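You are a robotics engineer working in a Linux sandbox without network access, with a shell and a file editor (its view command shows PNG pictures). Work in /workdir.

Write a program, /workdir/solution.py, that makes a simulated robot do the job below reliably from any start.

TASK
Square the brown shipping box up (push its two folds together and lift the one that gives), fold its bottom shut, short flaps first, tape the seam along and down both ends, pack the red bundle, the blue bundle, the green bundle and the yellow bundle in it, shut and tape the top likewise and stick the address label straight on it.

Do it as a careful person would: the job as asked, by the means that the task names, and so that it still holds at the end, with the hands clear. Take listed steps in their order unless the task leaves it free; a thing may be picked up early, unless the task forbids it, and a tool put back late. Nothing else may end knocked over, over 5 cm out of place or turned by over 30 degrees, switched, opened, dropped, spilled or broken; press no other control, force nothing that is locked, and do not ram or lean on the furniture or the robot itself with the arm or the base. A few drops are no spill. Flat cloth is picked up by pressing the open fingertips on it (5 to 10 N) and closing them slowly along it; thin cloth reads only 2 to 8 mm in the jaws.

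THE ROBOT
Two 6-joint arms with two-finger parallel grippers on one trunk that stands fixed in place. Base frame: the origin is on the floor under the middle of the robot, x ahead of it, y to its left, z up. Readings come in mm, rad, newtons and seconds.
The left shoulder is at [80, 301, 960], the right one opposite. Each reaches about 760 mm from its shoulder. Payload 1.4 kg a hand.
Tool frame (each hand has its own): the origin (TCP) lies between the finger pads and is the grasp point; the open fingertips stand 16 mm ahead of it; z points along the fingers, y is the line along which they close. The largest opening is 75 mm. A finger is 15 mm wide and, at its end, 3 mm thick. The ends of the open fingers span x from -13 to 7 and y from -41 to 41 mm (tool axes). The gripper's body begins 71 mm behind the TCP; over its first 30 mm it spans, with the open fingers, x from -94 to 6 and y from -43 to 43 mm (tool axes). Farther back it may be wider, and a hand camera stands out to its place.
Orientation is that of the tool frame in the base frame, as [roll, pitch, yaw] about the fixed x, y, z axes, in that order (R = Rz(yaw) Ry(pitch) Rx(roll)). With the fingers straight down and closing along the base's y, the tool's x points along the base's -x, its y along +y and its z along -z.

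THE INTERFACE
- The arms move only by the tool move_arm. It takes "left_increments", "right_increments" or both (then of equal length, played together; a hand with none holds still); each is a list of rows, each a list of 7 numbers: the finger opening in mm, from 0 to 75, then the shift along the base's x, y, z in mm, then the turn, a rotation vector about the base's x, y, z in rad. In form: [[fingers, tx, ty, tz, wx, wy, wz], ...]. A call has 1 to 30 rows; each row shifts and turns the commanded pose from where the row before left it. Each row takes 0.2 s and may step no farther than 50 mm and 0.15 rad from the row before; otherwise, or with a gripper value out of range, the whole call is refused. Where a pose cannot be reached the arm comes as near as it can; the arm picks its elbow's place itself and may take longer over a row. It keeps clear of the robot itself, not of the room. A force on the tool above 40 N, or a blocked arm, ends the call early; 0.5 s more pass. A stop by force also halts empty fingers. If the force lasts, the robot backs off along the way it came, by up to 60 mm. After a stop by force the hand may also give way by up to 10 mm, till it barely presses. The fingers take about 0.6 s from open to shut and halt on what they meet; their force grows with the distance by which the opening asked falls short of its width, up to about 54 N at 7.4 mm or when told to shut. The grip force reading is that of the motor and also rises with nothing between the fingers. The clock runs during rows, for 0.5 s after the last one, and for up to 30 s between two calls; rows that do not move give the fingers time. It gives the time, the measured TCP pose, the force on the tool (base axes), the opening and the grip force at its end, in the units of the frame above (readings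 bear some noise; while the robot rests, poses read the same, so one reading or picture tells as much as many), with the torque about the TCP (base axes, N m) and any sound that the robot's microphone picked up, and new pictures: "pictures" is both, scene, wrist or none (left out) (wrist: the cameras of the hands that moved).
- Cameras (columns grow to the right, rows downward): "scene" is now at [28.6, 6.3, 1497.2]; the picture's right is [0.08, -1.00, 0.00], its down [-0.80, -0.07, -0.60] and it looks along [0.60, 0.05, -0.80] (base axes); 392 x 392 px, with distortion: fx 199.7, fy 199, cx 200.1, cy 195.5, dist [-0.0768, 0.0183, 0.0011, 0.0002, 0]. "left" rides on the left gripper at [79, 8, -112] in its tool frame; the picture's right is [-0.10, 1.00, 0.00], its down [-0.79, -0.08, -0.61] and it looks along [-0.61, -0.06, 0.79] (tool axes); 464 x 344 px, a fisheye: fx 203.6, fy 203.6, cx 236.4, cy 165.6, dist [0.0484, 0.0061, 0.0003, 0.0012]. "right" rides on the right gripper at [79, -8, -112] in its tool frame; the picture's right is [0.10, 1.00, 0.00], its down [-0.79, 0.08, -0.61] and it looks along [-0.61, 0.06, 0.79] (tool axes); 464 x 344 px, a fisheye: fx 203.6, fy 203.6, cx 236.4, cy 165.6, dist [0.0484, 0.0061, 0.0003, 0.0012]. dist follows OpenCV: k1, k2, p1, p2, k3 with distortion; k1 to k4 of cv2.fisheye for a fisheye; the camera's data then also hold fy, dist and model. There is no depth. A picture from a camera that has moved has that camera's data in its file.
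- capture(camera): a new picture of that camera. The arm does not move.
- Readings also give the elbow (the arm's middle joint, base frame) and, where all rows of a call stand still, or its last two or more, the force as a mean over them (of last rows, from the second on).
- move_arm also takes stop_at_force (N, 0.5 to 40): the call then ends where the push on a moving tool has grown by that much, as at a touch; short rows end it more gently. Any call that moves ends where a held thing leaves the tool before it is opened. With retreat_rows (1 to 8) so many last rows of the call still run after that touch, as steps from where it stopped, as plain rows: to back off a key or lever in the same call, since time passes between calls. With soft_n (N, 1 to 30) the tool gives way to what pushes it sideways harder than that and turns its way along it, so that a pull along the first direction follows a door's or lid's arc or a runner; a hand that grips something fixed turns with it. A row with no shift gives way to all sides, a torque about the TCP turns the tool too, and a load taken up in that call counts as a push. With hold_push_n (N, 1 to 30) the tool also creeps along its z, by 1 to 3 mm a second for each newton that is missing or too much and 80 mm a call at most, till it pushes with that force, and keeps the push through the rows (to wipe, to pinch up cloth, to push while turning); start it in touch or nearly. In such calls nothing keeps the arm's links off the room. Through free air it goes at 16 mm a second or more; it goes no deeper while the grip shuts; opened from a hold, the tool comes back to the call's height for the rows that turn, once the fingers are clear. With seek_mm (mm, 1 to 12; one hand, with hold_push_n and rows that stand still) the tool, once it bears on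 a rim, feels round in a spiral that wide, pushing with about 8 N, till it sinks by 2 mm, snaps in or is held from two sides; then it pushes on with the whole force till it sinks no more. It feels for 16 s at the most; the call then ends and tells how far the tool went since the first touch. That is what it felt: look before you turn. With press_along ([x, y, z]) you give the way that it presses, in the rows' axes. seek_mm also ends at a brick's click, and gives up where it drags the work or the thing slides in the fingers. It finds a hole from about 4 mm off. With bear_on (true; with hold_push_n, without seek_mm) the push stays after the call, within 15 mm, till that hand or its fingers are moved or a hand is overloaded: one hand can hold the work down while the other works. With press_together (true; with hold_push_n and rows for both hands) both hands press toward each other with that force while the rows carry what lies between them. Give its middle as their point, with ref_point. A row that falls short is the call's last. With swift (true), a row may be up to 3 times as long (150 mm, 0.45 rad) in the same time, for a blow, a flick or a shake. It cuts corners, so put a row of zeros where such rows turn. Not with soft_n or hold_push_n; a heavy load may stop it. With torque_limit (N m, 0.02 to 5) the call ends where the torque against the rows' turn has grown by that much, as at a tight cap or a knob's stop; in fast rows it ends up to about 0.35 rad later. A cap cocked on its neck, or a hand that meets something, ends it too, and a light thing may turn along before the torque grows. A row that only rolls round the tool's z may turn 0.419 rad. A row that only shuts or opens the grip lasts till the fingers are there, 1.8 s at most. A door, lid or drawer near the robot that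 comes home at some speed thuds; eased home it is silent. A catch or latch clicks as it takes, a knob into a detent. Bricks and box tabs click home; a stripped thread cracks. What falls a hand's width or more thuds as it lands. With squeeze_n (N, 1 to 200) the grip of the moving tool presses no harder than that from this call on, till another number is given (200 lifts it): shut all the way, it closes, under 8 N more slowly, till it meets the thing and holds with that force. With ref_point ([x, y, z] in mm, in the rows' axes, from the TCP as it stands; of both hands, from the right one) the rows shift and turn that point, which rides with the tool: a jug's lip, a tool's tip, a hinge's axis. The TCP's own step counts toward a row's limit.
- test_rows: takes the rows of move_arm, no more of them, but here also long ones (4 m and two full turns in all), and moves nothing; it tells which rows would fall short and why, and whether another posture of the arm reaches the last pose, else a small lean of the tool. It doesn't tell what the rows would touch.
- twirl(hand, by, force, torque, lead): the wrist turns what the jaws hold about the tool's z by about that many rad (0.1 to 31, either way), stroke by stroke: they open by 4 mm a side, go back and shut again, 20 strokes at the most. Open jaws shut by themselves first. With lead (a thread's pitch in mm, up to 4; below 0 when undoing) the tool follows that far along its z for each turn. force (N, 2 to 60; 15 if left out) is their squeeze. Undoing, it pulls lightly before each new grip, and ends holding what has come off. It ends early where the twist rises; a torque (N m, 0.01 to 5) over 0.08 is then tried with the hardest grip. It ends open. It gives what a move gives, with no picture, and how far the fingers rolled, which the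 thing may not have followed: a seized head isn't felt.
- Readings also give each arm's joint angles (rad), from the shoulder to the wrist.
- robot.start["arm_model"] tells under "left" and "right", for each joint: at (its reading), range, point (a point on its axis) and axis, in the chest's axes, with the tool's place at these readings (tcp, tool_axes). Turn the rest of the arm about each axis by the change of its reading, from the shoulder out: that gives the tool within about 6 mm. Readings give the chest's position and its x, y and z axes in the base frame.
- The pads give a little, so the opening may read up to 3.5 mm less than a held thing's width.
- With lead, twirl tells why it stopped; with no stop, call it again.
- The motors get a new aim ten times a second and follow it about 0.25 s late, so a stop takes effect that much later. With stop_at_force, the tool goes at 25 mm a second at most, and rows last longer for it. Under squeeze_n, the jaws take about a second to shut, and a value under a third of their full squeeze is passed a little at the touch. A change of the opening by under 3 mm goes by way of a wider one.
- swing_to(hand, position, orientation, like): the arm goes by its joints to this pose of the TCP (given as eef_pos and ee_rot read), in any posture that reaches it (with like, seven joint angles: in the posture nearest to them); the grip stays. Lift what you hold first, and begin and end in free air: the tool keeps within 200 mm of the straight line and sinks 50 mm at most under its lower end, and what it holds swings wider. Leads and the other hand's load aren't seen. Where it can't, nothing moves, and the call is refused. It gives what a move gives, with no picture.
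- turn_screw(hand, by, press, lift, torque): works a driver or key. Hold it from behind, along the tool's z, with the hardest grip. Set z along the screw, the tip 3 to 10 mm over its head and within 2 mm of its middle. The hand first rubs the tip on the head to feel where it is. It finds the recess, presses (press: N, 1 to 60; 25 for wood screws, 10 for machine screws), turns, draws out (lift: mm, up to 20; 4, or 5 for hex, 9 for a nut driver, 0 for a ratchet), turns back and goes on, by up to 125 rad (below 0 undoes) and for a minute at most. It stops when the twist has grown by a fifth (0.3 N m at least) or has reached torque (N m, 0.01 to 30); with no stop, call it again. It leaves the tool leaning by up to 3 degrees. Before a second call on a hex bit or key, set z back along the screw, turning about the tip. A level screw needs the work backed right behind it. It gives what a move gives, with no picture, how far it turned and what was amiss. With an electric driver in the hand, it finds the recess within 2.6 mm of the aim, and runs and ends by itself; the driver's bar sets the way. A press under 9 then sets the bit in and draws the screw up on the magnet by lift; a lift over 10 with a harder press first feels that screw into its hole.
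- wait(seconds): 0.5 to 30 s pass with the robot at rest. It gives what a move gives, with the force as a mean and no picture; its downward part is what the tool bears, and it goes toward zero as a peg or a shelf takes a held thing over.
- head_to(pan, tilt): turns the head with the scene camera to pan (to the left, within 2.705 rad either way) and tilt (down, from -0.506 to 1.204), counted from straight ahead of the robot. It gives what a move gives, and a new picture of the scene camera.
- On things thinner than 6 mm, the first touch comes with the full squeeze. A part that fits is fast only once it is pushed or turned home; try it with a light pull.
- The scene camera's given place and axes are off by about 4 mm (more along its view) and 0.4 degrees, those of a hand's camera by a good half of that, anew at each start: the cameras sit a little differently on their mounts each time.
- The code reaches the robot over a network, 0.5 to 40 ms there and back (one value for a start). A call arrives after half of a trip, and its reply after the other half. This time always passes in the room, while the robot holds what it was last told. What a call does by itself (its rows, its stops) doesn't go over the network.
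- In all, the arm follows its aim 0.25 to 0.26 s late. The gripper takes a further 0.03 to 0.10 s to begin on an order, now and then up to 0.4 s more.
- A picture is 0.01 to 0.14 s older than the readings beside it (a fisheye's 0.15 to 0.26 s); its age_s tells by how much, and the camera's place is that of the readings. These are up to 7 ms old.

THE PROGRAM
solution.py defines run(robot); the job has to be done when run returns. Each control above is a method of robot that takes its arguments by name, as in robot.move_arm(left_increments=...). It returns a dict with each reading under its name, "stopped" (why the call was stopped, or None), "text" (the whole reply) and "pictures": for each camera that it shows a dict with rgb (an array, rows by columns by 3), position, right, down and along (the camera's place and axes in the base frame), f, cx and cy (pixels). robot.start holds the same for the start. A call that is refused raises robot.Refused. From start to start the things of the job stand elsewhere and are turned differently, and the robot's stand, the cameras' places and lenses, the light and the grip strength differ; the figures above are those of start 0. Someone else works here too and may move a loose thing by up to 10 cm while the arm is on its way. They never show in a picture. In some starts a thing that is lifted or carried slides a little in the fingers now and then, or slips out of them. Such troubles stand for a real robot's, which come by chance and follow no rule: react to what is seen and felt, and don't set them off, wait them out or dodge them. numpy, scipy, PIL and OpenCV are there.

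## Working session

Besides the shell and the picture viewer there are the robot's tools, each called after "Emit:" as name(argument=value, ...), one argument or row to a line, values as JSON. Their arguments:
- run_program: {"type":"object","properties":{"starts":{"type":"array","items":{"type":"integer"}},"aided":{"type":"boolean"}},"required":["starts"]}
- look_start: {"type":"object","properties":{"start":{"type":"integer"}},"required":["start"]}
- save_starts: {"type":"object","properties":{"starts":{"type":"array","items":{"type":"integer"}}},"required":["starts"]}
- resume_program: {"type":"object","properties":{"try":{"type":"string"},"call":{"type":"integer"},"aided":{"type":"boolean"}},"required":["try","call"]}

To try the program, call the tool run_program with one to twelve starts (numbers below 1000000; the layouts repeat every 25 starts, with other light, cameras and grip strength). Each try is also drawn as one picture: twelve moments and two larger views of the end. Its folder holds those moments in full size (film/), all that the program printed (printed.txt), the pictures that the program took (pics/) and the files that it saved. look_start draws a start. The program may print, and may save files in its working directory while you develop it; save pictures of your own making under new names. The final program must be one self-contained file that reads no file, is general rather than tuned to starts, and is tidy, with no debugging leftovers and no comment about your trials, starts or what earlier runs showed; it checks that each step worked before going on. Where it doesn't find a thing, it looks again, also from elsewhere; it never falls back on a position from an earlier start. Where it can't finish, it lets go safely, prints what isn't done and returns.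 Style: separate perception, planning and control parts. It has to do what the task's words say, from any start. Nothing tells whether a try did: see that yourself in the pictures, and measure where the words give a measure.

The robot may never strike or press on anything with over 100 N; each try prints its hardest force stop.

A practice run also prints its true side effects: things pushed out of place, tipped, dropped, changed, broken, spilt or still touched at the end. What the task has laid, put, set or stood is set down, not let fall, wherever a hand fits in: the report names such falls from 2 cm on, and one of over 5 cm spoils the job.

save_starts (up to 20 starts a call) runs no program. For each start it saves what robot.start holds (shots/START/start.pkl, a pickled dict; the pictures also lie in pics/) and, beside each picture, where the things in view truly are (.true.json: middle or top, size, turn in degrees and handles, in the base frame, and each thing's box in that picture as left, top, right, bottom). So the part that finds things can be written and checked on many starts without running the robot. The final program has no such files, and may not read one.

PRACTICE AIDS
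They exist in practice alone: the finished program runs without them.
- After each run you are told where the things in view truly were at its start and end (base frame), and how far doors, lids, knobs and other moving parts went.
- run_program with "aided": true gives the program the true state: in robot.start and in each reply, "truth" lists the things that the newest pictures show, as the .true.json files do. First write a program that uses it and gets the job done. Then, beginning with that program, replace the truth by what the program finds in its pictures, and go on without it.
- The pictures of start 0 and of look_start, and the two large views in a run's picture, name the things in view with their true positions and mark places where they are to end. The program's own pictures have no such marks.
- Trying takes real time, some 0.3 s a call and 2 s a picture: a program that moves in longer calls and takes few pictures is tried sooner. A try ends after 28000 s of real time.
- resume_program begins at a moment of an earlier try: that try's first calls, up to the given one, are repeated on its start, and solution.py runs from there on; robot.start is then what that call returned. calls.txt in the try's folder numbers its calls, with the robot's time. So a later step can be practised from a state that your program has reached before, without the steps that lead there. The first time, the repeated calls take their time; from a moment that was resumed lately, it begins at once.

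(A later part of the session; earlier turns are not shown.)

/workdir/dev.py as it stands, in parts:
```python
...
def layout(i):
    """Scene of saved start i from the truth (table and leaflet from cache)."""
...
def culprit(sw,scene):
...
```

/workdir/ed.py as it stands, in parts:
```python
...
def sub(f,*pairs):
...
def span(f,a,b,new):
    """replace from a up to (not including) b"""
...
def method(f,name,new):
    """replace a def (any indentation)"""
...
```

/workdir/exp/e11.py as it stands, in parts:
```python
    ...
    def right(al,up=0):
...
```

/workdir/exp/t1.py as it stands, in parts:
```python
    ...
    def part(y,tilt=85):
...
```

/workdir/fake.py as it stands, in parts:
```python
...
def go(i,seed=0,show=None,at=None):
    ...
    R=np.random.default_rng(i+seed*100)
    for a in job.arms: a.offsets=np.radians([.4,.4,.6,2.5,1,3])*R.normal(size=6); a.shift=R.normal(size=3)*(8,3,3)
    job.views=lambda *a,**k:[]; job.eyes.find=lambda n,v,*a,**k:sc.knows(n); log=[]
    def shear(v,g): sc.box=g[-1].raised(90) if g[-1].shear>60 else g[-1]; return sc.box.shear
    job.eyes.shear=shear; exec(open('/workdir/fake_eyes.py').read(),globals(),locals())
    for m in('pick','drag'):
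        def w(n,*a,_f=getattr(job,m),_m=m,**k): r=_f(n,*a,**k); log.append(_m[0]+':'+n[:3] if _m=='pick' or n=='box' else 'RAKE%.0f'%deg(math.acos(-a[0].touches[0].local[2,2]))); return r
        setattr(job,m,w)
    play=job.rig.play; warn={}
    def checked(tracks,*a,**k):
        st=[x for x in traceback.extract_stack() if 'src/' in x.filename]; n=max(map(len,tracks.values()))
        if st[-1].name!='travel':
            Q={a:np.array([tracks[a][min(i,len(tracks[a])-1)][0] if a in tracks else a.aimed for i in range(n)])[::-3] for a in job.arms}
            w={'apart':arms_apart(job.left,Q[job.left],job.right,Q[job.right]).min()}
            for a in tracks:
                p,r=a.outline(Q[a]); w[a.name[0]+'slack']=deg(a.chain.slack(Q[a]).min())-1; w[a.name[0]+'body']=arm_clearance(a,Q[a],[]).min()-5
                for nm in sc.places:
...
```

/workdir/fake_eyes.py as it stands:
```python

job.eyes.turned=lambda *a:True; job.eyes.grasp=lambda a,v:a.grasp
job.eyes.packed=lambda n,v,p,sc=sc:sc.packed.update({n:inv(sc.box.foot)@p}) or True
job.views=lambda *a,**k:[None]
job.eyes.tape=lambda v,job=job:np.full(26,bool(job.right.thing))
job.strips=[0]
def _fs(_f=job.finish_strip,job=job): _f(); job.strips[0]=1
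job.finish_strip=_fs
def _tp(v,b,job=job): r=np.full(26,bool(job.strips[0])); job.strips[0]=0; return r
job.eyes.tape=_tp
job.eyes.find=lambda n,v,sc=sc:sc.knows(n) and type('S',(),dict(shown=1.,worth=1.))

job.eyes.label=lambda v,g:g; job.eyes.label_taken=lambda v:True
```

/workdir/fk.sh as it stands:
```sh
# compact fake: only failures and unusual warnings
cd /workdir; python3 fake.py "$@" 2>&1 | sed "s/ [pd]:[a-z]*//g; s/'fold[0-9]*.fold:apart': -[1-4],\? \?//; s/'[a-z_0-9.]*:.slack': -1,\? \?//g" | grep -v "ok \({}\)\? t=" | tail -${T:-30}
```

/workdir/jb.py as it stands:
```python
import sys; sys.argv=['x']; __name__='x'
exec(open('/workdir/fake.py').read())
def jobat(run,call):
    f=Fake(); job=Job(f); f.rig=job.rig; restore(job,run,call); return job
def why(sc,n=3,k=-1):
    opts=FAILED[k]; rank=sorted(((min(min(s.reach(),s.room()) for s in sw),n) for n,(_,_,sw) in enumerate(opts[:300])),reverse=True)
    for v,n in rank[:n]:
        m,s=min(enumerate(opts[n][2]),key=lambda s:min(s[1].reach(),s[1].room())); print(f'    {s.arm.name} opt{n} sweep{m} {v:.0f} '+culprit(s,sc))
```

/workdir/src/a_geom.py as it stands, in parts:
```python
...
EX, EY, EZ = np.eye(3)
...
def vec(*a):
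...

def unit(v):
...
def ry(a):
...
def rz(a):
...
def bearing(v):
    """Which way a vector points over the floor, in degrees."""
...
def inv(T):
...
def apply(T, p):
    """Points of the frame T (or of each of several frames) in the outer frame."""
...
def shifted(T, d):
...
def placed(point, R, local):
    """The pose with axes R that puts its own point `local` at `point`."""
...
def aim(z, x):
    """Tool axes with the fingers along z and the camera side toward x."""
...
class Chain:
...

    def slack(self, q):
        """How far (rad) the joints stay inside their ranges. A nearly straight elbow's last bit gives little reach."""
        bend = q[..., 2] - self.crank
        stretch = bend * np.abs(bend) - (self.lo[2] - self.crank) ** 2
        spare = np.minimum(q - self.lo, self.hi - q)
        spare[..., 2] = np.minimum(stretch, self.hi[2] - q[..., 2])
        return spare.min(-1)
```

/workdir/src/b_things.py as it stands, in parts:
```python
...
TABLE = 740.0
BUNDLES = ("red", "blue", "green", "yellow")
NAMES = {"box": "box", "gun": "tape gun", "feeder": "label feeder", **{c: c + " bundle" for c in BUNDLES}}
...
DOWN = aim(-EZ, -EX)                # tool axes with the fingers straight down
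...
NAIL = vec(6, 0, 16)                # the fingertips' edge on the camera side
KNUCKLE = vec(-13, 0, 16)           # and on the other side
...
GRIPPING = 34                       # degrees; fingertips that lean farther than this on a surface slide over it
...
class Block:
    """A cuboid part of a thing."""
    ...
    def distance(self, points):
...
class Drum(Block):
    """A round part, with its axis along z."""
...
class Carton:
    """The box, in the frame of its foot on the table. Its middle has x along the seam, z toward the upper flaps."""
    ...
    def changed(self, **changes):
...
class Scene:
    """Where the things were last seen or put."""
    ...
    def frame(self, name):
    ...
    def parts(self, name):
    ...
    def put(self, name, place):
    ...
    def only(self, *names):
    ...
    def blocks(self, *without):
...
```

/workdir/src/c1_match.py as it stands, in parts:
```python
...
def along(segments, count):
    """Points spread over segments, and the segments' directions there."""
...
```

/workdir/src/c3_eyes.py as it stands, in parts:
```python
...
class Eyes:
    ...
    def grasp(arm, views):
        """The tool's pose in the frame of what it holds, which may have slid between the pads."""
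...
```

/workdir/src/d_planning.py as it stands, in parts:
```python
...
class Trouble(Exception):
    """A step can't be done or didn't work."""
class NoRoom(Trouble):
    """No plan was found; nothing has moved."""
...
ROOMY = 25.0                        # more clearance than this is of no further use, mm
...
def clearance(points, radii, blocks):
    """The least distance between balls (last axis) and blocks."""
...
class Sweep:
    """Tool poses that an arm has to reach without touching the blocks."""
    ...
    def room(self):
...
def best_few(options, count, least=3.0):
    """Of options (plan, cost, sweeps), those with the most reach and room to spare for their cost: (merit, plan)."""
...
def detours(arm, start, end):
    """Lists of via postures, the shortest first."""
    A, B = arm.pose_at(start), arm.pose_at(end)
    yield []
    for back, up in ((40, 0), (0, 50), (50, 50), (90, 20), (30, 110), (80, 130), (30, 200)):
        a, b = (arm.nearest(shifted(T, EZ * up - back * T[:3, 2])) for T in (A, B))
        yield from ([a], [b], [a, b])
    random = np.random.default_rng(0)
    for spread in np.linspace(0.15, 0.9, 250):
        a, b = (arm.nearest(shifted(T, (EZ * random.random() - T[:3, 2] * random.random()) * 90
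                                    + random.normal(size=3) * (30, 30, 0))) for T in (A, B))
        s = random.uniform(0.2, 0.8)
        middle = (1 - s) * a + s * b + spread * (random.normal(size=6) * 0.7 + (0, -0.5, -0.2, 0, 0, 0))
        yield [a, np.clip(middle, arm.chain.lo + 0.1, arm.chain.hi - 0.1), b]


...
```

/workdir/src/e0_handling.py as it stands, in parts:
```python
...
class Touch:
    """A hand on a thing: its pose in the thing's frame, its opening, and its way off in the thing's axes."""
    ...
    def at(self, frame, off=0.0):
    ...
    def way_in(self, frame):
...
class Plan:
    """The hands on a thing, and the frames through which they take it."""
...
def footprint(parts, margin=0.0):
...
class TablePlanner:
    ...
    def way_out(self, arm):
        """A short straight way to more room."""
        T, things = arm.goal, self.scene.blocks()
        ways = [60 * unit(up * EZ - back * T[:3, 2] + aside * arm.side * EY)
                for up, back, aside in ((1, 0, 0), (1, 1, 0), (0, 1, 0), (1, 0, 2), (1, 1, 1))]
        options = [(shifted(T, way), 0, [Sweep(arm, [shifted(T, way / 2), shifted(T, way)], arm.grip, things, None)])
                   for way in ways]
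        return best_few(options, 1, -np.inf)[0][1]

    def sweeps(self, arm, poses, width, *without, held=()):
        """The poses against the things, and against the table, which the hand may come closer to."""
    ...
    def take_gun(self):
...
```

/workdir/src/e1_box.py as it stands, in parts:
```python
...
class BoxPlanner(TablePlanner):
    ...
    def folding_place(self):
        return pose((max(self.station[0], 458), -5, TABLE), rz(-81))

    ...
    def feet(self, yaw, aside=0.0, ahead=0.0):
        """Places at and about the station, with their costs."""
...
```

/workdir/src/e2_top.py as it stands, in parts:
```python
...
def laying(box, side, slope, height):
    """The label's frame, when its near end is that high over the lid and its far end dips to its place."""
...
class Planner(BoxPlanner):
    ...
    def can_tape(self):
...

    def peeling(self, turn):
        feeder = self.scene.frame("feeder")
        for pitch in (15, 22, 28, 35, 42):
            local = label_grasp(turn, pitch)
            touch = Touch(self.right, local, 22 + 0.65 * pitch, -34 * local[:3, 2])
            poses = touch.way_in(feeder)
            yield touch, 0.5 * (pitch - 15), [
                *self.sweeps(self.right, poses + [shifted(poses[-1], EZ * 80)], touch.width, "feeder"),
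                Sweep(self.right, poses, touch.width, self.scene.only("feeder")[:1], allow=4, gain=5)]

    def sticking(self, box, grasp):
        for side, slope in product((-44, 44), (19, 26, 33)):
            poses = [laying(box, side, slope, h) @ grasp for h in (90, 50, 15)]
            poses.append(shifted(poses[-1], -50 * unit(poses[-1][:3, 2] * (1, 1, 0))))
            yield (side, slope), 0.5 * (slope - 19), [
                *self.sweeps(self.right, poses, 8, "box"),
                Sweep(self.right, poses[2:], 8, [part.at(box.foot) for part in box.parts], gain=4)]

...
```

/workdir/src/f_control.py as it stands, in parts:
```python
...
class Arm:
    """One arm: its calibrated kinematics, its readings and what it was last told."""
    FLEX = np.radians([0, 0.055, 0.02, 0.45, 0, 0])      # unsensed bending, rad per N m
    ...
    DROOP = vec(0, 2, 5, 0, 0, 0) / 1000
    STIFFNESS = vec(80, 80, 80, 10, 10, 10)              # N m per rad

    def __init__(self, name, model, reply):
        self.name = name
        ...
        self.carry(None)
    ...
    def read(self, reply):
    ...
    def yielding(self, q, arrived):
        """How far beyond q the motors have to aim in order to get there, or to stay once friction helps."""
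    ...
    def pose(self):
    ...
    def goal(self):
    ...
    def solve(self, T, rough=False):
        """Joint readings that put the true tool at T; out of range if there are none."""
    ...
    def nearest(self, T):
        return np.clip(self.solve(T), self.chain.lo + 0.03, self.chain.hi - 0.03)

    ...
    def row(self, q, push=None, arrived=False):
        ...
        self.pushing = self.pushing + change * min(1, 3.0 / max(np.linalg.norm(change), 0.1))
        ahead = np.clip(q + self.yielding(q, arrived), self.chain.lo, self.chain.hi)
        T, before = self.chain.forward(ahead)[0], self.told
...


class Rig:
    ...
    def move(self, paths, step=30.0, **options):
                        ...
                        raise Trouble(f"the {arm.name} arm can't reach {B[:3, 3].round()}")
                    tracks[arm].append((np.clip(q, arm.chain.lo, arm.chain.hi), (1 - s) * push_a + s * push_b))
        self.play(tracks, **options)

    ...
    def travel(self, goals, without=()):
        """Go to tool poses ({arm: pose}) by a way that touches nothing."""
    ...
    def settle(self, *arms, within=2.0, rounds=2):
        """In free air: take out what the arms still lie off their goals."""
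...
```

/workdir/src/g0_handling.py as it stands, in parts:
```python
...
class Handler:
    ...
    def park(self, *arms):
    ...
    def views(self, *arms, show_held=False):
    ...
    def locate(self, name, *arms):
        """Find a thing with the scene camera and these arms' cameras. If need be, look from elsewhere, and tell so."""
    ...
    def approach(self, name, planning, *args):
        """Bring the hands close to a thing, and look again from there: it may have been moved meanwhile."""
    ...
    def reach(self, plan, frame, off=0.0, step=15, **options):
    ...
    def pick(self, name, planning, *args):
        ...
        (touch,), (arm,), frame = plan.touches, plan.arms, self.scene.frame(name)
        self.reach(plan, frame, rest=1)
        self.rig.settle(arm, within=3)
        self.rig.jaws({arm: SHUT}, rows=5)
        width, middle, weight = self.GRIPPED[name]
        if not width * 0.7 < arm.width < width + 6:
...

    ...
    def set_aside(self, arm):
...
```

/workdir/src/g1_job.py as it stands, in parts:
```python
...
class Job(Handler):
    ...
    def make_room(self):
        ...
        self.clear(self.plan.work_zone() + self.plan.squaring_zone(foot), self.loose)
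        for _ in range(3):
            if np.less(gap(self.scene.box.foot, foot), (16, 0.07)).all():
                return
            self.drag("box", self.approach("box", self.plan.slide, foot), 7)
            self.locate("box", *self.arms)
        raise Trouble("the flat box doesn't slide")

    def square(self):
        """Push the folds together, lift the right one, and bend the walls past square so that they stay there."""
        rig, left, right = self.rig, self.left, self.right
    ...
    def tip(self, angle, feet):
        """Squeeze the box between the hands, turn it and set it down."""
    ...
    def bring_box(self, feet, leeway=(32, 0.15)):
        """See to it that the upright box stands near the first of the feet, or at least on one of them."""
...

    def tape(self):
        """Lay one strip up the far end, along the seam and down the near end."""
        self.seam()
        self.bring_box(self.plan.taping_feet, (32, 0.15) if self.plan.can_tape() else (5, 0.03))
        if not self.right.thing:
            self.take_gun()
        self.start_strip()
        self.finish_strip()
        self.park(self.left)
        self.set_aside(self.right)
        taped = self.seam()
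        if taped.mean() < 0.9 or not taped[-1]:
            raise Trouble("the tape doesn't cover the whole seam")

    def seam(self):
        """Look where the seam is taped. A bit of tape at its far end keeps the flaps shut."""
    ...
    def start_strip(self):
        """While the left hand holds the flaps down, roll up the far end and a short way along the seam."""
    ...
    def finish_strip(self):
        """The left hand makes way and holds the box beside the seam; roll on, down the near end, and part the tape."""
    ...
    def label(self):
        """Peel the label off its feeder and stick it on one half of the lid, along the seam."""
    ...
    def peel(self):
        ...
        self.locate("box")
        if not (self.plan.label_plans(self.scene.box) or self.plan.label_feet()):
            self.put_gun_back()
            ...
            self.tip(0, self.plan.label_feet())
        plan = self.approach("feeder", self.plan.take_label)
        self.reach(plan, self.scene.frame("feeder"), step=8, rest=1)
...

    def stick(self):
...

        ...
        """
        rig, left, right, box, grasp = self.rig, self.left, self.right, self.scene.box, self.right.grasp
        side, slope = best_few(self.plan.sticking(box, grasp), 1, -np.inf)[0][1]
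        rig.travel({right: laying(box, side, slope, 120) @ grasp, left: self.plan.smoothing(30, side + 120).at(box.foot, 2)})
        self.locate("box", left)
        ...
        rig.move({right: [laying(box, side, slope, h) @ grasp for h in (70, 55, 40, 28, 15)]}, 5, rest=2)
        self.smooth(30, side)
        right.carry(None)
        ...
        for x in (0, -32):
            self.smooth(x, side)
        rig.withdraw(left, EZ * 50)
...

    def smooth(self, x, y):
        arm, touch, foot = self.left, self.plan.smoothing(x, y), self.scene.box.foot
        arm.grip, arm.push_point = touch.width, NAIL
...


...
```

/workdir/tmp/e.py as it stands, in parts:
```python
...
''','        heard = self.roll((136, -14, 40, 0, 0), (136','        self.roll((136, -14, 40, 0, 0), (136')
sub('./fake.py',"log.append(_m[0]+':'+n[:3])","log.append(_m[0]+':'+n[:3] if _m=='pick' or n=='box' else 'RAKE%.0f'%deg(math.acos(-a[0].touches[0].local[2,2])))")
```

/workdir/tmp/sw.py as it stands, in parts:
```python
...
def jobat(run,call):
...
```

```bash
cd /workdir && sed -n 60,100p dev.py; cat relayout.py; python3 - <<'E'
exec(open('/workdir/dev.py').read())
f=lambda T:'(%4.0f %4.0f %4.0f)'%(T[0,3],T[1,3],bearing(T[:3,0]))
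for i in range(15):
    S=layout(i); B=inv(S.places['table'])
    print('%2d'%i,f(S.places['table']),'|',*(f(B@S.frame(n)) for n in('box','gun','feeder','leaflet')),*('(%3.0f %3.0f)'%tuple((B@S.frame(n))[:2,3]) for n in BUNDLES))
E
```

```text
def replay(L): return Rig(Replay(L),Scene())
def viewof(g,r,cam): g.robot.r=r; return g.view(cam)
def off(A,B,per=360): return np.r_[(A-B)[:2,3],wrap(bearing(A[:3,0])-bearing(B[:3,0]),per)].round(1)
def layout(i):
    """Scene of saved start i from the truth (table and leaflet from cache)."""
    S=Scene(); f=f'/workdir/tmp/layout{i}.pkl'
    if not os.path.exists(f):
        L=load(f'037_start{i}') if i in(0,1,2,3,5,7,8,9) else [start(i)]
        v=viewof(replay(L),([r for r in L if r.get('tag')=='scene'] or L)[0],'scene'); E=Eyes(S); E.survey(v)
        if len(L)==1: S.places['table']=pose((*{4:(210,50),6:(260,-50),10:(260,50),11:(260,-50),12:(260,-50),13:(260,100),14:(260,100)}[i],TABLE))
        for n in NAMES: E.find(n,[v])
        S.places.update({k:v@pose(R=rz(180*(k in BUNDLES))) for k,v in true_places(truth0(i)).items()}); pickle.dump((S.places,S.box.foot),open(f,'wb'))
    S.places,foot=pickle.load(open(f,'rb')); S.put('box',foot); S.places.setdefault('gun',pose((450,-330,769),rz(8))); return S
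RGB=dict(brown=(190,150,100),white=(255,255,255),red=(220,0,0),blue=(0,80,220),green=(0,160,0),yellow=(220,200,0),orange=(230,120,0),dark=(50,50,50))
def topview(S,tag='',k=.3,extra=(),dots=()):
    im=np.full((int(850*k),int(1400*k),3),90,np.uint8)
    px=lambda p:np.c_[(750-p[:,1])*k,(950-p[:,0])*k].round().astype(np.int32)
    for b in S.blocks()+list(extra):
        h=cv2.convexHull(px(b.corners()))
        if b.colour or b.half[1]>600: cv2.fillConvexPoly(im,h,RGB.get(b.colour,(160,160,160)))
        if b.colour in(None,'brown'): cv2.polylines(im,[h],True,(0,0,0))
    for x in range(200,900,100):
        for y in range(-600,701,100): cv2.circle(im,tuple(px(np.array([[x,y]]))[0]),1 if y else 2,(0,255,255),-1)
    for s in(1,-1):
        for r in(480,640): cv2.circle(im,tuple(px(np.array([[60,300*s]]))[0]),int(r*k),(120,120,200))
    for d in dots:
        for u in px(d): cv2.circle(im,tuple(u),0,(255,0,255),-1)
    cv2.putText(im,str(tag),(4,14),0,.5,(255,255,0)); return im
def culprit(sw,scene):
    pts,rad_=sw.arm.outline(sw.track,sw.width,sw.held); out=[]
    for n,bl in [(n,scene.only(n)) for n in (*scene.places,'box',*scene.packed)]+[('body',BODY)]:
        d=np.min([b.distance(pts[:,3:])-rad_[3:] for b in bl],0); k,j=np.unravel_index(d.argmin(),d.shape); j+=3
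        if d.min()<12: out.append(f"{n}:{d.min():.0f}@{k}/"+(f'limb{j}' if j<15 else str(apply(inv(sw.arm.pose_at(sw.track[k])),pts[k,j]).round().astype(int))))
    ua=np.array([cdist(p[15:],p[:6]).min() for p in pts])-45
    m=np.degrees(np.minimum(sw.track-sw.arm.chain.lo,sw.arm.chain.hi-sw.track)); k,j=np.unravel_index(m.argmin(),m.shape)
    return f'slack j{j+1}:{m.min():.0f}@{k} '+' '.join(out)+(f' self:{ua.min():.0f}@{ua.argmin()}' if ua.min()<12 else '')
# relayout.py RUN..: take the planning-check layout from a run's survey
import sys; sys.path.insert(0,'/workdir')
from fake import *
for run in sys.argv[1:]:
    for r in load(run):
        st=r.get('state') and pickle.loads(r['state'])
        if st and st['job'].get('gun_home') is not None:
            st=rich(st); i=int(run.split('start')[1])%25; pickle.dump((st['scene']['places'],st['scene']['box'].foot),open(f'/workdir/tmp/layout{i}.pkl','wb')); print(i,st['scene']['places']['table'][:2,3]); break
 0 ( 310  -44    0) | ( 200   20   -0) ( 138 -257   -5) ( 259 -444   10) ( 475   34    2) (206 326) ( 78 515) (390 283) (240 463)
 1 ( 359  100    1) | ( 136   41   -1) ( 113 -257   -7) ( 144 -452  -19) ( 460  -38   -3) ( 98 298) (150 440) (384 259) (272 375)
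 2 ( 259    4   -0) | ( 168   -0   -7) (  92 -300   -0) ( 245 -429  -12) ( 367  -96   -4) (261 384) ( 60 361) (273 265) (161 486)
 3 ( 313  100    0) | ( 156   78    9) ( 127 -254    8) (  93 -442  -25) ( 492  140    0) (117 360) (154 496) (365 274) (342 496)
 4 ( 355   48    0) | ( 133   26    2) ( 120 -280   -1) ( 186 -448  -10) ( 432  -28   -5) ( 94 301) (153 482) (384 309) (326 441)
 5 ( 208   56   -0) | ( 137  -17    3) ( 131 -313    8) (  85 -451    6) ( 452  -67   13) (170 308) (126 464) (352 269) (305 439)
 6 ( 250  -52    0) | ( 201   23   -1) ( 125 -299    2) ( 174 -420    1) ( 486   29   -0) (314 276) (122 421) (304 478) (330 353)
 7 ( 211   48    0) | ( 158   32   -5) ( 102 -244   -9) ( 113 -431    4) ( 464  -53    0) (174 351) (143 467) (342 361) (357 492)
 8 ( 262  -48   -0) | ( 220   19   27) ( 156 -296    4) ( 144 -463   16) ( 473   67    6) (105 369) (178 536) (327 303) (392 437)
 9 ( 307   -4   -0) | ( 184   64   16) ( 188 -284   12) ( 250 -461   -7) ( 473  120   -7) (370 201) (163 405) (262 372) (401 474)
10 ( 259   52   -0) | ( 199   20   -0) ( 189 -289   -0) ( 157 -428  -35) ( 483  -21    6) (230 291) (234 468) (412 372) (395 452)
11 ( 254 -104    0) | ( 199   28   -1) ( 123 -293    2) ( 170 -415    1) ( 484   33   -1) (193 328) (112 469) (349 315) (293 477)
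12 ( 260  -60    0) | ( 211   42   25) ( 201 -285   -1) ( 294 -427   -5) ( 502   38    2) (108 312) (152 479) (348 306) (376 449)
13 ( 253  104    0) | ( 224    9    4) ( 111 -277   -5) ( 285 -711   -1) ( 399  -10    4) ( 91 343) (169 495) (407 307) (365 426)
14 ( 255   96    0) | ( 280   19   18) ( 178 -284    6) ( 277 -457   23) ( 473   30   -1) (129 345) (159 495) (294 366) (295 518)
```

```bash
cd /workdir && python3 - <<'E'
exec(open('ed.py').read())
sub('f_','''    STIFFNESS = vec(80, 80, 80, 10, 10, 10)              # N m per rad
''','''    STIFFNESS = vec(80, 80, 80, 10, 10, 10)              # N m per rad
''','''        return np.clip(self.solve(T), self.chain.lo + 0.03, self.chain.hi - 0.03)''','''        return self.chain.within(self.solve(T), 0.08)''',
'''        ahead = np.clip(q + self.yielding(q, arrived), self.chain.lo, self.chain.hi)''','''        ahead = self.chain.within(q + self.yielding(q, arrived), 0.015)''',
'''(np.clip(q, arm.chain.lo, arm.chain.hi), (1 - s)''','''(arm.chain.within(q), (1 - s)''')
sub('a_','''    def slack(self, q):''','''    def within(self, q, margin=0.0):
        margins = margin * vec(1, 1, 2.5, 1, 1, 1)
        return np.clip(q, self.lo + margins, self.hi - margins)

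    def slack(self, q):''')
sub('d_','np.clip(middle, arm.chain.lo + 0.1, arm.chain.hi - 0.1)','arm.chain.within(middle, 0.1)')
sub('e0','''        """A short straight way to more room."""
        T, things = arm.goal, self.scene.blocks()
''','''        """A short straight way to more room."""
        T, things = arm.goal, self.scene.blocks()
        if Sweep(arm, [T], arm.grip, things, None).room() > 2 * ROOMY:
            return T
''')
sub('e1','rz(-81))','rz(-78))')
sub('e2','product((-44, 44), (19','product((-40, 44), (19')
sub('g0','''        self.reach(plan, frame, rest=1)
        self.rig.settle(arm, within=3)''','''        self.reach(plan, frame, rest=1)
        if arm.pose[2, 3] > arm.goal[2, 3] + 13:
            raise Trouble(f"the fingers came down on top of the {NAMES[name]}")
        self.rig.settle(arm, within=3)''')
method('g1','tape','''
    def tape(self):
        """Lay one strip up the far end, along the seam and down the near end."""
        if self.seam_is_taped() and self.strip_laid:
            return
        self.bring_box(self.plan.taping_feet, (32, 0.15) if self.plan.can_tape() else (5, 0.03))
        if not self.right.thing:
            self.take_gun()
        self.start_strip()
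        self.finish_strip()
        self.park(self.left)
        self.set_aside(self.right)
        if not self.seam_is_taped():
            raise Trouble("the tape doesn't cover the whole seam")
'''.replace(' and self.strip_laid',''))
method('g1','seam','''
    def seam_is_taped(self):
        """Whether it is, all along. Even a bit of tape at its far end keeps the flaps shut."""
        self.scene.box = self.scene.box.changed(upper=Carton.AJAR)
        self.park(*self.arms)
        self.scene.box = self.scene.box.changed(upper=Carton.SHUT)
        self.locate("box")
        taped = self.eyes.tape(self.views()[0], self.scene.box)
        if not taped[1:4].all():
            self.scene.box = self.scene.box.changed(upper=Carton.AJAR)
        return taped.mean() > 0.9 and taped[-1]
''')
sub('./dev.py','''    S=Scene(); f=f'/workdir/tmp/layout{i}.pkl'
''','''    S=Scene(); f=f'/workdir/tmp/layout{i}.pkl'
    if i>=100: return synthetic(i)
''')
open('dev.py','a').write('''
def synthetic(i):
    R=np.random.default_rng(i); U=R.uniform
    while True:
        S=Scene(); T=S.places['table']=pose((R.choice([210,260,260,310,360]),R.choice([-100,-50,0,50,100]),TABLE))
        S.places['leaflet']=T@pose((U(370,500),U(-100,140),0),rz(U(-10,10)))
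        def sample(n):
            if n=='box': return T@pose((U(130,280),U(-20,80),0),rz(np.clip(R.normal()*14,-28,28)))
            if n=='gun': return T@pose((U(90,205),U(-315,-240),29),rz(U(-12,12)))
            if n=='feeder': return T@pose((U(85,295),U(-470,-410),75),rz(np.clip(R.normal()*17,-36,36)))
            x,y={'red':(170,320),'blue':(140,460),'green':(345,300),'yellow':(325,460)}[n]
            return T@pose((x+U(-90,90),y+U(-80,80),17),rz(U(0,360)))
        for n in NAMES:
            for _ in range(40):
                S.put(n,sample(n)); F=S.frame(n); P=apply(F,footprint(S.parts(n)))
                if clearance(P,0,S.blocks(n,'table'))>12 and (S.only('table')[0].distance(P*(1,1,0)+(0,0,735))<0).all() and (np.hypot(*(F[:2,3]-(60,300)))<700 if n in BUNDLES else F[0,3]<dict(box=540,gun=500,feeder=575)[n]): break
            else: break
        else: return S
''')
E
python3 relayout.py 059_start13 059_start14 059_start1; sed -i "s/'\[a-z_0-9.\]\*:.slack': -1,/'smooth[0-9]*.smooth:apart': -[1-5],\\\\? \\\\?\/\/; s\/'[a-z_0-9.]*:.slack': -1,/" fk.sh; cat fk.sh; time timeout 570 sh fk.sh $(seq 100 119)
```

```text
13 [250. 104.]
14 [255.16  96.  ]
1 [357.09 104.  ]
# compact fake: only failures and unusual warnings
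cd /workdir; python3 fake.py "$@" 2>&1 | sed "s/ [pd]:[a-z]*//g; s/'fold[0-9]*.fold:apart': -[1-4],\? \?//; s/'smooth[0-9]*.smooth:apart': -[1-5],\? \?//; s/'[a-z_0-9.]*:.slack': -1,\? \?//g" | grep -v "ok \({}\)\? t=" | tail -${T:-30}
real	9m30.016s
user	0m0.007s
sys	0m0.006s
```

```bash
cd /workdir && pkill -f fake.py; cat > mc.sh <<'E'
# mc.sh A B : fake runs of synthetic layouts in the background -> tmp/mc.txt ; sh mcs.sh shows them
cd /workdir; nohup python3 fake.py "$@" > tmp/mc.txt 2>&1 &
E
cat > mcs.sh <<'E'
cd /workdir; echo "done: $(grep -c 'cpu=' tmp/mc.txt) fail: $(grep -c FAIL tmp/mc.txt) running: $(pgrep -fc 'python3 fake.py')"; sed "s/ [pd]:[a-z]*//g; s/ RAKE[0-9]*//g; s/'fold[0-9]*.fold:apart': -[1-4],\? \?//; s/'smooth[0-9]*.smooth:apart': -[1-5],\? \?//; s/'[a-z_0-9.]*:.slack': -1,\? \?//g" tmp/mc.txt | grep -v "ok \({}\)\? t=" | cut -c1-${W:-230}
E
ls tmp/ck | grep '^1[01][0-9]_' | sed 's/_0_/ /; s/.pkl//' | sort -k1,1n -k2,2n | awk '{a[$1]=$2} END{for(k in a) printf "%s:%s ",k,a[k]}'; FROM=14 sh mc.sh $(seq 100 119); sleep 400; sh mcs.sh
```

```text
100:14 101:13 102:14 103:14 104:14 105:14 106:14 107:14 108:14 109:14 110:14 111:13 112:13 113:14 114:14 115:14 116:14 117:14 118:14 119:13 done: 20 fail: 3 running: 0
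101/0 FAIL 13 sticking the label on: there is no room or reach to turn the box @approach79<tip118<peel406<label389 box[435.  20.] -27  t=691 cpu=2
112/0 FAIL 13 sticking the label on: there is no room or reach to turn the box @approach79<tip118<peel406<label389 box[435.  20.] -27  t=761 cpu=2
111/0 FAIL 13 sticking the label on: there is no room or reach to turn the box @approach79<tip118<peel406<label389 box[435.  20.] -27  t=733 cpu=2
```

```bash
cd /workdir && FROM=13 sh fk.sh 101 111 112 119; python3 - <<'E'
exec(open('/workdir/dev.py').read())
f=lambda T:'(%4.0f %4.0f %4.0f)'%(T[0,3],T[1,3],bearing(T[:3,0]))
for i in(101,111,112): print(i,f(layout(i).frame('feeder')),f(layout(i).frame('gun')))
for i in range(15): F=layout(i).frame('feeder'); print(f(F),round(bearing(F[:3,0])-bearing(F[:3,3]-(60,-300,0))),end=';')
E
```

```text
111/0 FAIL 13 sticking the label on: there is no room or reach to turn the box @approach79<tip118<peel406<label389 box[435.  20.] -27  t=733 cpu=2
101/0 FAIL 13 sticking the label on: there is no room or reach to turn the box @approach79<tip118<peel406<label389 box[435.  20.] -27  t=691 cpu=2
112/0 FAIL 13 sticking the label on: there is no room or reach to turn the box @approach79<tip118<peel406<label389 box[435.  20.] -27  t=761 cpu=1
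101 ( 351 -316  -29) ( 443 -164   -1)
111 ( 538 -555   18) ( 450 -381   10)
112 ( 456 -563    9) ( 322 -354   12)
( 569 -488   10) 30;( 511 -345  -16) -10;( 500 -427  -13) 3;( 406 -342  -25) -18;( 544 -398   -9) 2;( 290 -396    6) 29;( 428 -471    2) 27;( 324 -383    4) 21;( 402 -512   16) 48;( 553 -467   -8) 11;( 413 -377  -36) -23;( 427 -517    2) 32;( 557 -484   -5) 15;( 389 -335    7) 13;( 535 -358   22) 28;
```

View /workdir/tmp/a.png

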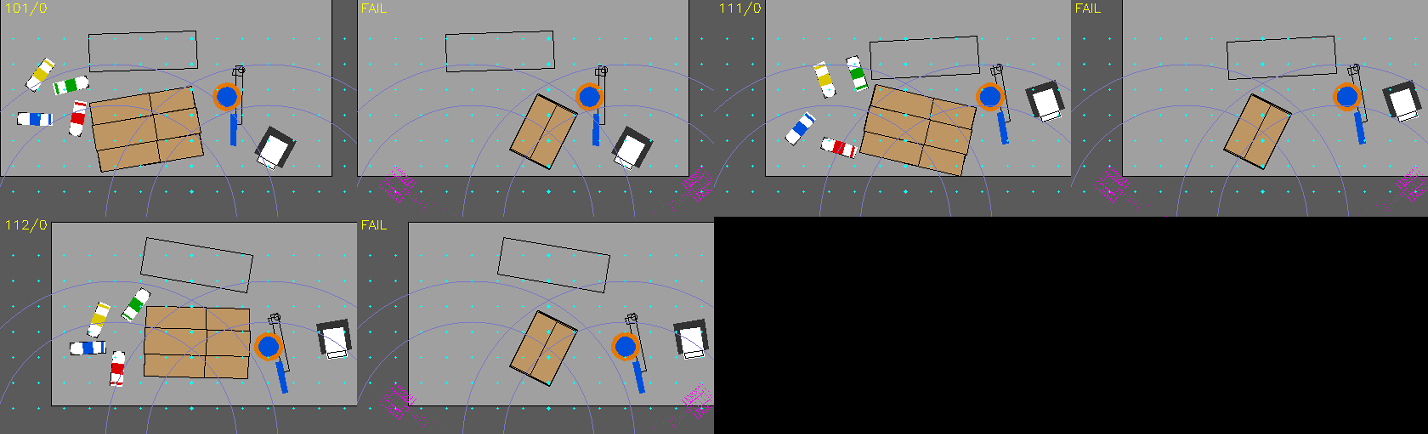

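```bash
cd /workdir && cp jb.py tmp/sw.py; cat >> tmp/sw.py <<'E'
job=jobat('060_start31',513); P=job.plan; sc=job.scene; del sc.places['gun']; sc.places['table']=pose((210,-100,740))
for a in job.arms: a.offsets*=0; a.shift*=0
CAM=1
def label_grasp(turn,pitch=0.):
    lead=KNUCKLE if turn*CAM>=0 else NAIL
    return placed((-36,-10*CAM*(1 if lead is KNUCKLE else -1)-.3*turn,0),ry(pitch)@rz(turn)@aim(EX,CAM*EY),lead)
turns=(-45,-30,-15,0,10,20,30,45,60,75)
box=sc.box
for CAM in(1,-1):
    print('CAM',CAM,'       ',*['%3d'%t for t in turns])
    for x,y,yaw in((351,-316,-29),(300,-330,-10),(300,-330,25),(290,-400,-25),(300,-450,25),(538,-555,18),(456,-563,9),(400,-560,30),(570,-500,35),(350,-550,0)):
        sc.places['feeder']=pose((x,y,815),rz(yaw)); o=[]
        for t in turns:
            b=best_few(P.peeling(t),1); o.append('%3.0f'%((b[0][1].width-22)/.65) if b else '  -')
        print('%4d %4d %4d'%(x,y,yaw),*o)
    sc.places['feeder']=pose((550,-500,815))
    for x,y,yaw in((440,20,-27),(440,95,-20),(440,20,0),(440,95,0),(440,20,20),(440,95,20),(440,20,40),(440,95,40),(470,-40,20),(470,-40,0)):
        o=[]
        for t in turns:
            b=best_few(P.sticking(box.changed(foot=pose((x,y,740),rz(yaw))),label_grasp(t)),1,5); o.append('%3.0f'%(b[0][1][1]*np.sign(b[0][1][0])) if b else '  .')
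        print('b%3d %4d %4d'%(x,y,yaw),*o)
E
python3 tmp/sw.py
```

```text
CAM 1         -45 -30 -15   0  10  20  30  45  60  75
 351 -316  -29   -   -   -   -   -   -   -   -   -   -
 300 -330  -10   -   -   -   -   -   -   -   -   -   -
 300 -330   25   -   -   -   -   -  28  35  42   -   -
 290 -400  -25   -   -   -   -   -   -   -   -   -   -
 300 -450   25   -   -  42  42  35  35   -   -   -   -
 538 -555   18  28  15  15  15  15   -   -   -   -   -
 456 -563    9  35  22  15  15  15  15   -   -   -   -
 400 -560   30  22  15  15  22  42   -   -   -   -   -
 570 -500   35  22  15  15  15   -   -   -   -   -   -
 350 -550    0   -  42  35  28  15  15  35   -   -   -
b440   20  -27   .   .   .   .   .   .   .   .   .   .
b440   95  -20   .   .   .   .   .   .   .   .   .   .
b440   20    0   .   .   .   . -19 -26 -26   .   .   .
b440   95    0   .   .   .   .   . -26 -26   .   .   .
b440   20   20   .   . -26  26 -26 -33 -26 -19   .   .
b440   95   20   .   . -19 -26 -26 -33 -26 -19   .   .
b440   20   40 -33 -26  26 -26 -26 -33 -26 -19   .   .
b440   95   40   . -26  26 -26 -26 -33 -26 -19   .   .
b470  -40   20   .   . -26 -26 -26 -33 -26 -19   .   .
b470  -40    0   .   .   . -19 -26 -33 -26   .   .   .
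CAM -1         -45 -30 -15   0  10  20  30  45  60  75
 351 -316  -29   -  28  35  42  42   -   -   -   -   -
 300 -330  -10   -   -   -   -   -   -   -   -   -   -
 300 -330   25   -   -   -   -   -   -   -   -   -   -
 290 -400  -25  42   -   -   -   -   -   -   -   -   -
 300 -450   25   -   -   -   -   -   -   -   -   -   -
 538 -555   18  28  22  15   -   -   -   -   -   -   -
 456 -563    9  35  28  22   -   -   -   -   -   -   -
 400 -560   30   -   -   -   -   -   -   -   -   -   -
 570 -500   35  28  15   -   -   -   -   -   -   -   -
 350 -550    0   -   -   -   -   -   -   -   -   -   -
b440   20  -27   .   .   . -26 -26 -26 -26 -26 -33   .
b440   95  -20   .   .   . -26 -26 -26 -26 -26 -33   .
b440   20    0   .   .  26  26  26  26  26 -26 -33 -33
b440   95    0   .   . -33  26  26 -26  26 -26 -33 -33
b440   20   20   .  26  26  26  26  26 -26 -26 -19   .
b440   95   20   .   .  26  26  26  26  26 -26 -33 -19
b440   20   40   .  26  26  26  26 -26 -26  33   .   .
b440   95   40   .  26  26  26  26 -26 -26 -26   .   .
b470  -40   20  19  19  26  26  26  26 -26 -26   .   .
b470  -40    0   .   .  26  26  26  26  26 -26 -33 -19
```

```bash
cd /workdir && cp jb.py tmp/sw.py; cat >> tmp/sw.py <<'E'
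job=jobat('060_start31',513); P=job.plan; sc=job.scene; del sc.places['gun']; sc.places['table']=pose((210,-100,740))
for a in job.arms: a.offsets*=0; a.shift*=0
sc.box=sc.box.changed(foot=pose((440,95,740)))
def label_grasp(turn,pitch=0.):
    lead=KNUCKLE if turn*CAM>=0 else NAIL
    return placed((-36,-10*CAM*(1 if lead is KNUCKLE else -1)-.3*np.clip(turn,-45,45),0),ry(pitch)@rz(turn)@aim(EX,CAM*EY),lead)
for x,y,yaw in((351,-316,-29),(300,-330,-10),(290,-400,-25)):
  sc.places['feeder']=pose((x,y,815),rz(yaw)); print(x,y,yaw)
  for CAM in(1,-1):
    for t in (-75,-50,-25,25,50,75):
        o=[]
        for p in(15,30,42):
            T=sc.places['feeder']@label_grasp(t,p); s=Sweep(job.right,[shifted(T,-30*T[:3,2]),T],22+.65*p,sc.only('table','box')+sc.only('feeder')[:1]); o.append((min(s.reach(),s.room()),p,s))
        v,p,s=max(o,key=lambda o:o[0])
        if v>-25: print('  ',CAM,t,p,'%.0f'%v,culprit(s,sc))
E
python3 tmp/sw.py
```

```text
351 -316 -29
   1 -50 15 -2 slack j4:-1@0 feeder:-7@1/[  6 -19  16]
   1 50 42 -24 slack j3:7@1 feeder:-2@1/[-13 -24  16] body:-25@1/limb13
   1 75 30 0 slack j5:9@1 table:1@1/[-90 -51 -55] feeder:-7@1/[-13 -21  16] body:-2@0/[  46   -5 -118]
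   -1 -50 42 14 slack j4:5@0 feeder:-1@1/[-13  24  16]
   -1 -25 42 19 slack j5:36@1 feeder:-2@1/[-13  24  16]
   -1 25 42 -25 slack j3:-9@0 feeder:-1@1/[ 6 25 16] body:9@0/[  97   14 -103]
300 -330 -10
   1 -75 15 -16 slack j4:-0@0 feeder:-7@1/[  6 -19  16] body:-16@0/[ -94  -45 -101]
   1 25 42 -17 slack j3:7@1 feeder:-2@1/[-13 -25  16] body:-17@0/[  6 -54 -55] self:8@0
   1 50 42 -13 slack j5:30@1 feeder:-2@1/[-13 -24  16] body:-14@0/[  6 -45 -71]
   1 75 30 -1 slack j4:-0@0 table:0@1/[-90 -51 -55] feeder:-7@1/[-13 -21  16] body:-3@1/[  73  -14 -103]
   -1 -75 42 -7 slack j4:-3@0 table:-6@1/[-90  54 -55] feeder:-1@1/[-13  24  16] box:3@0/limb12
   -1 -50 42 12 slack j4:29@0 feeder:-2@1/[-13  24  16] body:11@0/[   6   45 -101]
   -1 -25 42 -2 slack j3:13@1 feeder:-2@1/[-13  24  16] body:-3@0/[  6  45 -71] self:-1@0
290 -400 -25
   1 -75 15 -0 slack j4:-0@0 feeder:-7@1/[  6 -19  16] body:11@1/[-94 -45 -71]
   1 50 42 -14 slack j5:29@1 feeder:-2@1/[-13 -24  16] body:-15@1/[  6 -45 -71]
   1 75 42 -3 slack j4:0@0 table:-4@1/[-90 -55 -55] feeder:-1@1/[-13 -24  16] body:1@1/[  6 -54 -55]
   -1 -75 42 -7 slack j4:-2@0 table:-6@1/[-90  55 -55] feeder:-1@1/[-13  24  16]
   -1 -50 42 17 slack j5:30@1 feeder:-2@1/[-13  24  16]
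   -1 -25 42 7 slack j3:12@1 feeder:-2@1/[-13  25  16] body:9@1/[   6   45 -101] self:7@0
```

```bash
cd /workdir && python3 - <<'E'
exec(open('ed.py').read())
method('e2','label_grasp','''
def label_grasp(camera, turn, pitch=0.0):
    """The right hand's jaws over and under the label's near end, in the label's frame. Camera is 1 (left) or -1."""
    corner, aside = (KNUCKLE, -10 * camera) if camera * turn >= 0 else (NAIL, 10 * camera)
    return placed((-36, aside - 0.3 * turn, 0), ry(pitch) @ rz(turn) @ aim(EX, camera * EY), corner)
''')
span('e2','    def peeling(self','','''    def peeling(self, manner, without):
        """Options for taking the label. The steeper the hand, the wider it opens to get a finger under it."""
        feeder = self.scene.frame("feeder")
        for pitch in (15, 22, 28, 35, 42):
            local = label_grasp(*manner, pitch)
            touch = Touch(self.right, local, 22 + 0.65 * pitch, -34 * local[:3, 2])
            poses = touch.way_in(feeder)
            yield touch, 0.5 * (pitch - 15), [
                *self.sweeps(self.right, poses + [shifted(poses[-1], EZ * 110)], touch.width, "feeder", *without),
                Sweep(self.right, poses, touch.width, self.scene.only("feeder")[:1], allow=4, gain=5)]

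    def peelings(self, *without):
        """The ways to take the label, were these things out of the way: (merit, plan). The result is the grasp."""
        manners = [*product([1], (-15, 0, 10, 20, 30, 38, 45)), *product([-1], (-45, -35, -25, -12, 0))]
        return [(merit - 0.1 * abs(manner[1] - 25), Plan([touch], result=label_grasp(*manner)))
                for manner in manners for merit, touch in best_few(self.peeling(manner, without), 1)]

    def sticking(self, box, grasp):
        """Options for laying the label: its side of the seam, its slope, and the turn of the hand that presses it."""
        for side, slope, turn in product((-40, 42), (19, 26, 33), (-65, -90, -115)):
            poses = [laying(box, side, slope, h) @ grasp for h in (110, 50, 15)]
            poses.append(shifted(poses[-1], -50 * unit(poses[-1][:3, 2] * (1, 1, 0))))
            presses = [self.smoothing(x, y, turn).at(box.foot, off)
                       for x, y, off in ((30, side, 0), (30, side + 120, 2), (-32, side, 0))]
            pressing_hand = [Block(presses[0] @ pose((-44, 0, -110)), (100, 86, 130))]
            yield (side, slope, turn), 0.5 * (slope - 19) - 0.1 * turn, [
                *self.sweeps(self.right, poses, 8, "box", "gun"), *self.sweeps(self.left, presses, 24, "box"),
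                Sweep(self.right, poses[2:], 8, [part.at(box.foot) for part in box.parts] + pressing_hand, gain=4)]

    def label_plans(self, box, peelings):
        """Those of the peelings after which the label can be laid on this box, the best first."""
        plans = [(a + b, plan) for a, plan in peelings for b, _ in best_few(self.sticking(box, plan.result), 1, 6)]
        return [plan for _, plan in sorted(plans, key=lambda p: -p[0])]

    def take_label(self):
        for plan in self.label_plans(self.scene.box, self.peelings()):
            return plan
        raise NoRoom("there is no room or reach to take the label and lay it on the box")

    def label_feet(self):
        """Where the box could stand for labelling and, at a high cost, on its way there."""
        peelings = self.peelings("gun", "box")
        return [(foot, cost + 0.4 * abs(yaw) + 80 * (not self.label_plans(self.scene.box.changed(foot=foot), peelings)))
                for yaw in (0, 12, 24, 36) for foot, cost in self.feet(yaw, aside=70)[:3]]

    def smoothing(self, x, y, turn):
        """The left hand's fingertips on the lid."""
        return Touch(self.left, self.scene.box.lid @ placed((x, y, 0), rz(turn) @ ry(-GRIPPING) @ DOWN, NAIL), 24, (0, 0, 30))


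''')
span('g1','        if not (self.plan.label_plans(self.scene.box) or','        plan = self.approach("feeder"','''        for _ in range(3):
            if not self.plan.label_plans(self.scene.box, self.plan.peelings("gun")):
                self.tip(0, self.plan.label_feet())
                self.locate("box")
        for remedy in (self.put_gun_back, partial(self.shift, "gun", [Drum(self.scene.frame("feeder"), (420, 420, 200))])):
            if not self.plan.label_plans(self.scene.box, self.plan.peelings()):
                with suppress(NoRoom):
                    remedy()
''')
sub('g1','side, slope = best_few','side, slope, turn = best_few',
'''        rig.travel({right: laying(box, side, slope, 120) @ grasp, left: self.plan.smoothing(30, side + 120).at(box.foot, 2)})''',
'''        rig.travel({right: laying(box, side, slope, 110) @ grasp,
                    left: self.plan.smoothing(30, side + 120, turn).at(box.foot, 2)})''',
'self.smooth(30, side)','self.smooth(30, side, turn)','self.smooth(x, side)','self.smooth(x, side, turn)',
'''    def smooth(self, x, y):
        arm, touch, foot = self.left, self.plan.smoothing(x, y),''','''    def smooth(self, *spot):
        arm, touch, foot = self.left, self.plan.smoothing(*spot),''')
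sub('./fake.py',"    play=job.rig.play;","""    def _st(_f=job.stick):
        g=job.right.grasp; log.append('L(%d %.0f y%.0f %s)'%(np.sign(g[1,0]),bearing(g[:3,2]),sc.box.yaw,_bf(job.plan.sticking(sc.box,g),1,-99)[0][1])) if os.environ.get('LAB') else 0; return _f()
    job.stick=_st
    play=job.rig.play;""")
E
LAB=1 FROM=13 sh mc.sh $(seq 0 14) $(seq 100 119); sleep 240; sh mcs.sh
```

```text
done: 19 fail: 13 running: 0
1/0 FAIL 13 sticking the label on: the right arm can't reach [324.  80. 914.] @stick440<label390 box[440.  75.] -24 L(-1 0 y-24 (-40, 26, -65))  t=768 cpu=2
0/0 FAIL 13 sticking the label on: there is no free way for the right arm @park44<stick441<label390 box[435.  25.] -26
    right [319.  34. 914.] q[ 72.  55.  60.  85. 154.  20.] slack j4:3@0  apart [-14.1]
    right [ 200. -560. 1000.] q[-59.  15.  82.  88.  90.  -5.] slack j4:-0@0  apart [368.15] L(-1 0 y-26 (-40, 26, -65)) {'stick440.stick:apart': -14} t=724 cpu=34
2/0 FAIL 13 sticking the label on: there is no free way for the right arm @park44<stick441<label390 box[435.  25.] -26
    right [319.  34. 914.] q[ 72.  53.  62.  80. 154.  16.] slack j4:8@0  apart [-15.59]
    right [ 200. -560. 1000.] q[-60.  14.  82.  83.  91. -12.] slack j4:5@0  apart [362.49] L(-1 0 y-26 (-40, 26, -65)) {'stick440.stick:apart': -16} t=724 cpu=36
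3/0 FAIL 13 sticking the label on: there is no free way for the right arm @park44<stick441<label390 box[435.  20.] -27
    right [319.  31. 914.] q[ 70.  54.  62.  81. 154.  21.] slack j4:7@0  apart [-26.71]
    right [ 200. -560. 1000.] q[-61.  15.  82.  83.  91.  -7.] slack j4:5@0  apart [360.47] L(-1 0 y-27 (-40, 26, -65)) {'stick440.stick:apart': -27} t=699 cpu=33
4/0 FAIL 13 sticking the label on: there is no free way for the right arm @park44<stick441<label390 box[455.  20.] -27
    right [339.  31. 914.] q[ 71.  56.  57.  81. 153.  23.] slack j4:7@0  apart [-32.29]
    right [ 200. -560. 1000.] q[-63.  11.  87.  80.  89.  -8.] slack j4:8@0  apart [364.82] L(-1 0 y-27 (-40, 26, -65)) {'stick440.stick:apart': -32} t=783 cpu=33
5/0 ok L(1 38 y0 (-40, 19, -65)) {} t=784 cpu=7
6/0 ok L(1 38 y0 (-40, 26, -65))  t=804 cpu=11
7/0 ok L(1 38 y0 (-40, 26, -65))  t=759 cpu=10
8/0 ok L(1 10 y12 (-40, 26, -65))  t=811 cpu=7
9/0 FAIL 13 sticking the label on: there is no free way for the right arm @park44<stick441<label390 box[435.  25.] -26
    right [319.  34. 914.] q[ 73.  56.  60.  80. 151.  16.] slack j4:8@0  apart [-16.55]
    right [ 200. -560. 1000.] q[-60.  14.  84.  81.  87. -13.] slack j4:7@0  apart [362.39] L(-1 0 y-26 (-40, 26, -65)) {'stick440.stick:apart': -17} t=756 cpu=33
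10/0 FAIL 13 sticking the label on: there is no free way for the right arm @park44<stick441<label390 box[435.  25.] -26
    right [319.  34. 914.] q[ 71.  54.  62.  79. 154.  18.] slack j4:9@0  apart [-12.87]
    right [ 200. -560. 1000.] q[-59.  16.  81.  84.  90.  -6.] slack j4:4@0  apart [369.13] L(-1 0 y-26 (-40, 26, -65)) {'stick440.stick:apart': -13} t=728 cpu=33
11/0 FAIL 13 sticking the label on: there is no free way for the right arm @park44<stick441<label390 box[435.  25.] -26
    right [319.  34. 914.] q[ 73.  53.  63.  78. 153.  19.] slack j4:10@0  apart [-15.93]
    right [ 200. -560. 1000.] q[-60.  14.  83.  80.  90. -10.] slack j4:8@0  apart [358.66] L(-1 0 y-26 (-40, 26, -65)) {'stick440.stick:apart': -16} t=771 cpu=33
12/0 FAIL 13 sticking the label on: there is no free way for the right arm @park44<stick441<label390 box[435.  20.] -27
    right [319.  31. 914.] q[ 73.  54.  63.  87. 152.  25.] slack j4:1@0  apart [-21.4]
    right [ 200. -560. 1000.] q[-63.  13.  85.  86.  90. -10.] slack j4:2@0  apart [346.9] L(-1 0 y-27 (-40, 26, -65)) {'stick440.stick:apart': -21, 'stick440.stick:rslack': 0} t=741 cpu=32
13/0 FAIL 13 sticking the label on: there is no free way for the right arm @park44<stick441<label390 box[435.  20.] -27
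    right [319.  31. 914.] q[ 71.  54.  60.  82. 152.  16.] slack j4:6@0  apart [-16.96]
    right [ 200. -560. 1000.] q[-60.  15.  82.  84.  89. -12.] slack j4:4@0  apart [362.56] L(-1 0 y-27 (-40, 26, -65)) {'stick440.stick:apart': -17} t=720 cpu=33
14/0 FAIL 13 sticking the label on: there is no free way for the right arm @park44<stick441<label390 box[435.  25.] -26
    right [319.  34. 914.] q[ 72.  54.  61.  79. 150.  18.] slack j4:9@0  apart [-15.1]
    right [ 200. -560. 1000.] q[-60.  13.  84.  81.  87. -10.] slack j4:7@0  apart [363.07] L(-1 0 y-26 (-40, 26, -65)) {'stick440.stick:apart': -15} t=713 cpu=35
100/0 FAIL 13 sticking the label on: there is no free way for the right arm @park44<stick441<label390 box[435.  20.] -27
    right [319.  31. 914.] q[ 72.  54.  60.  82. 151.  24.] slack j4:6@0  apart [-16.9]
    right [ 200. -560. 1000.] q[-61.  13.  84.  82.  88.  -6.] slack j4:6@0  apart [358.21] L(-1 0 y-27 (-40, 26, -65)) {'stick440.stick:apart': -17} t=726 cpu=32
101/0 FAIL 13 sticking the label on: there is no free way for the right arm @park44<stick441<label390 box[435.  20.] -27
    right [319.  31. 914.] q[ 70.  55.  60.  82. 154.  17.] slack j4:6@0  apart [-13.15]
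    right [ 200. -560. 1000.] q[-58.  16.  82.  85.  90.  -7.] slack j4:3@0  apart [369.61] L(-1 0 y-27 (-40, 26, -65)) {'stick440.stick:apart': -13} t=704 cpu=32
102/0 ok L(1 20 y0 (-40, 19, -65)) {} t=783 cpu=8
103/0 ok L(1 10 y12 (-40, 26, -65))  t=811 cpu=9
```

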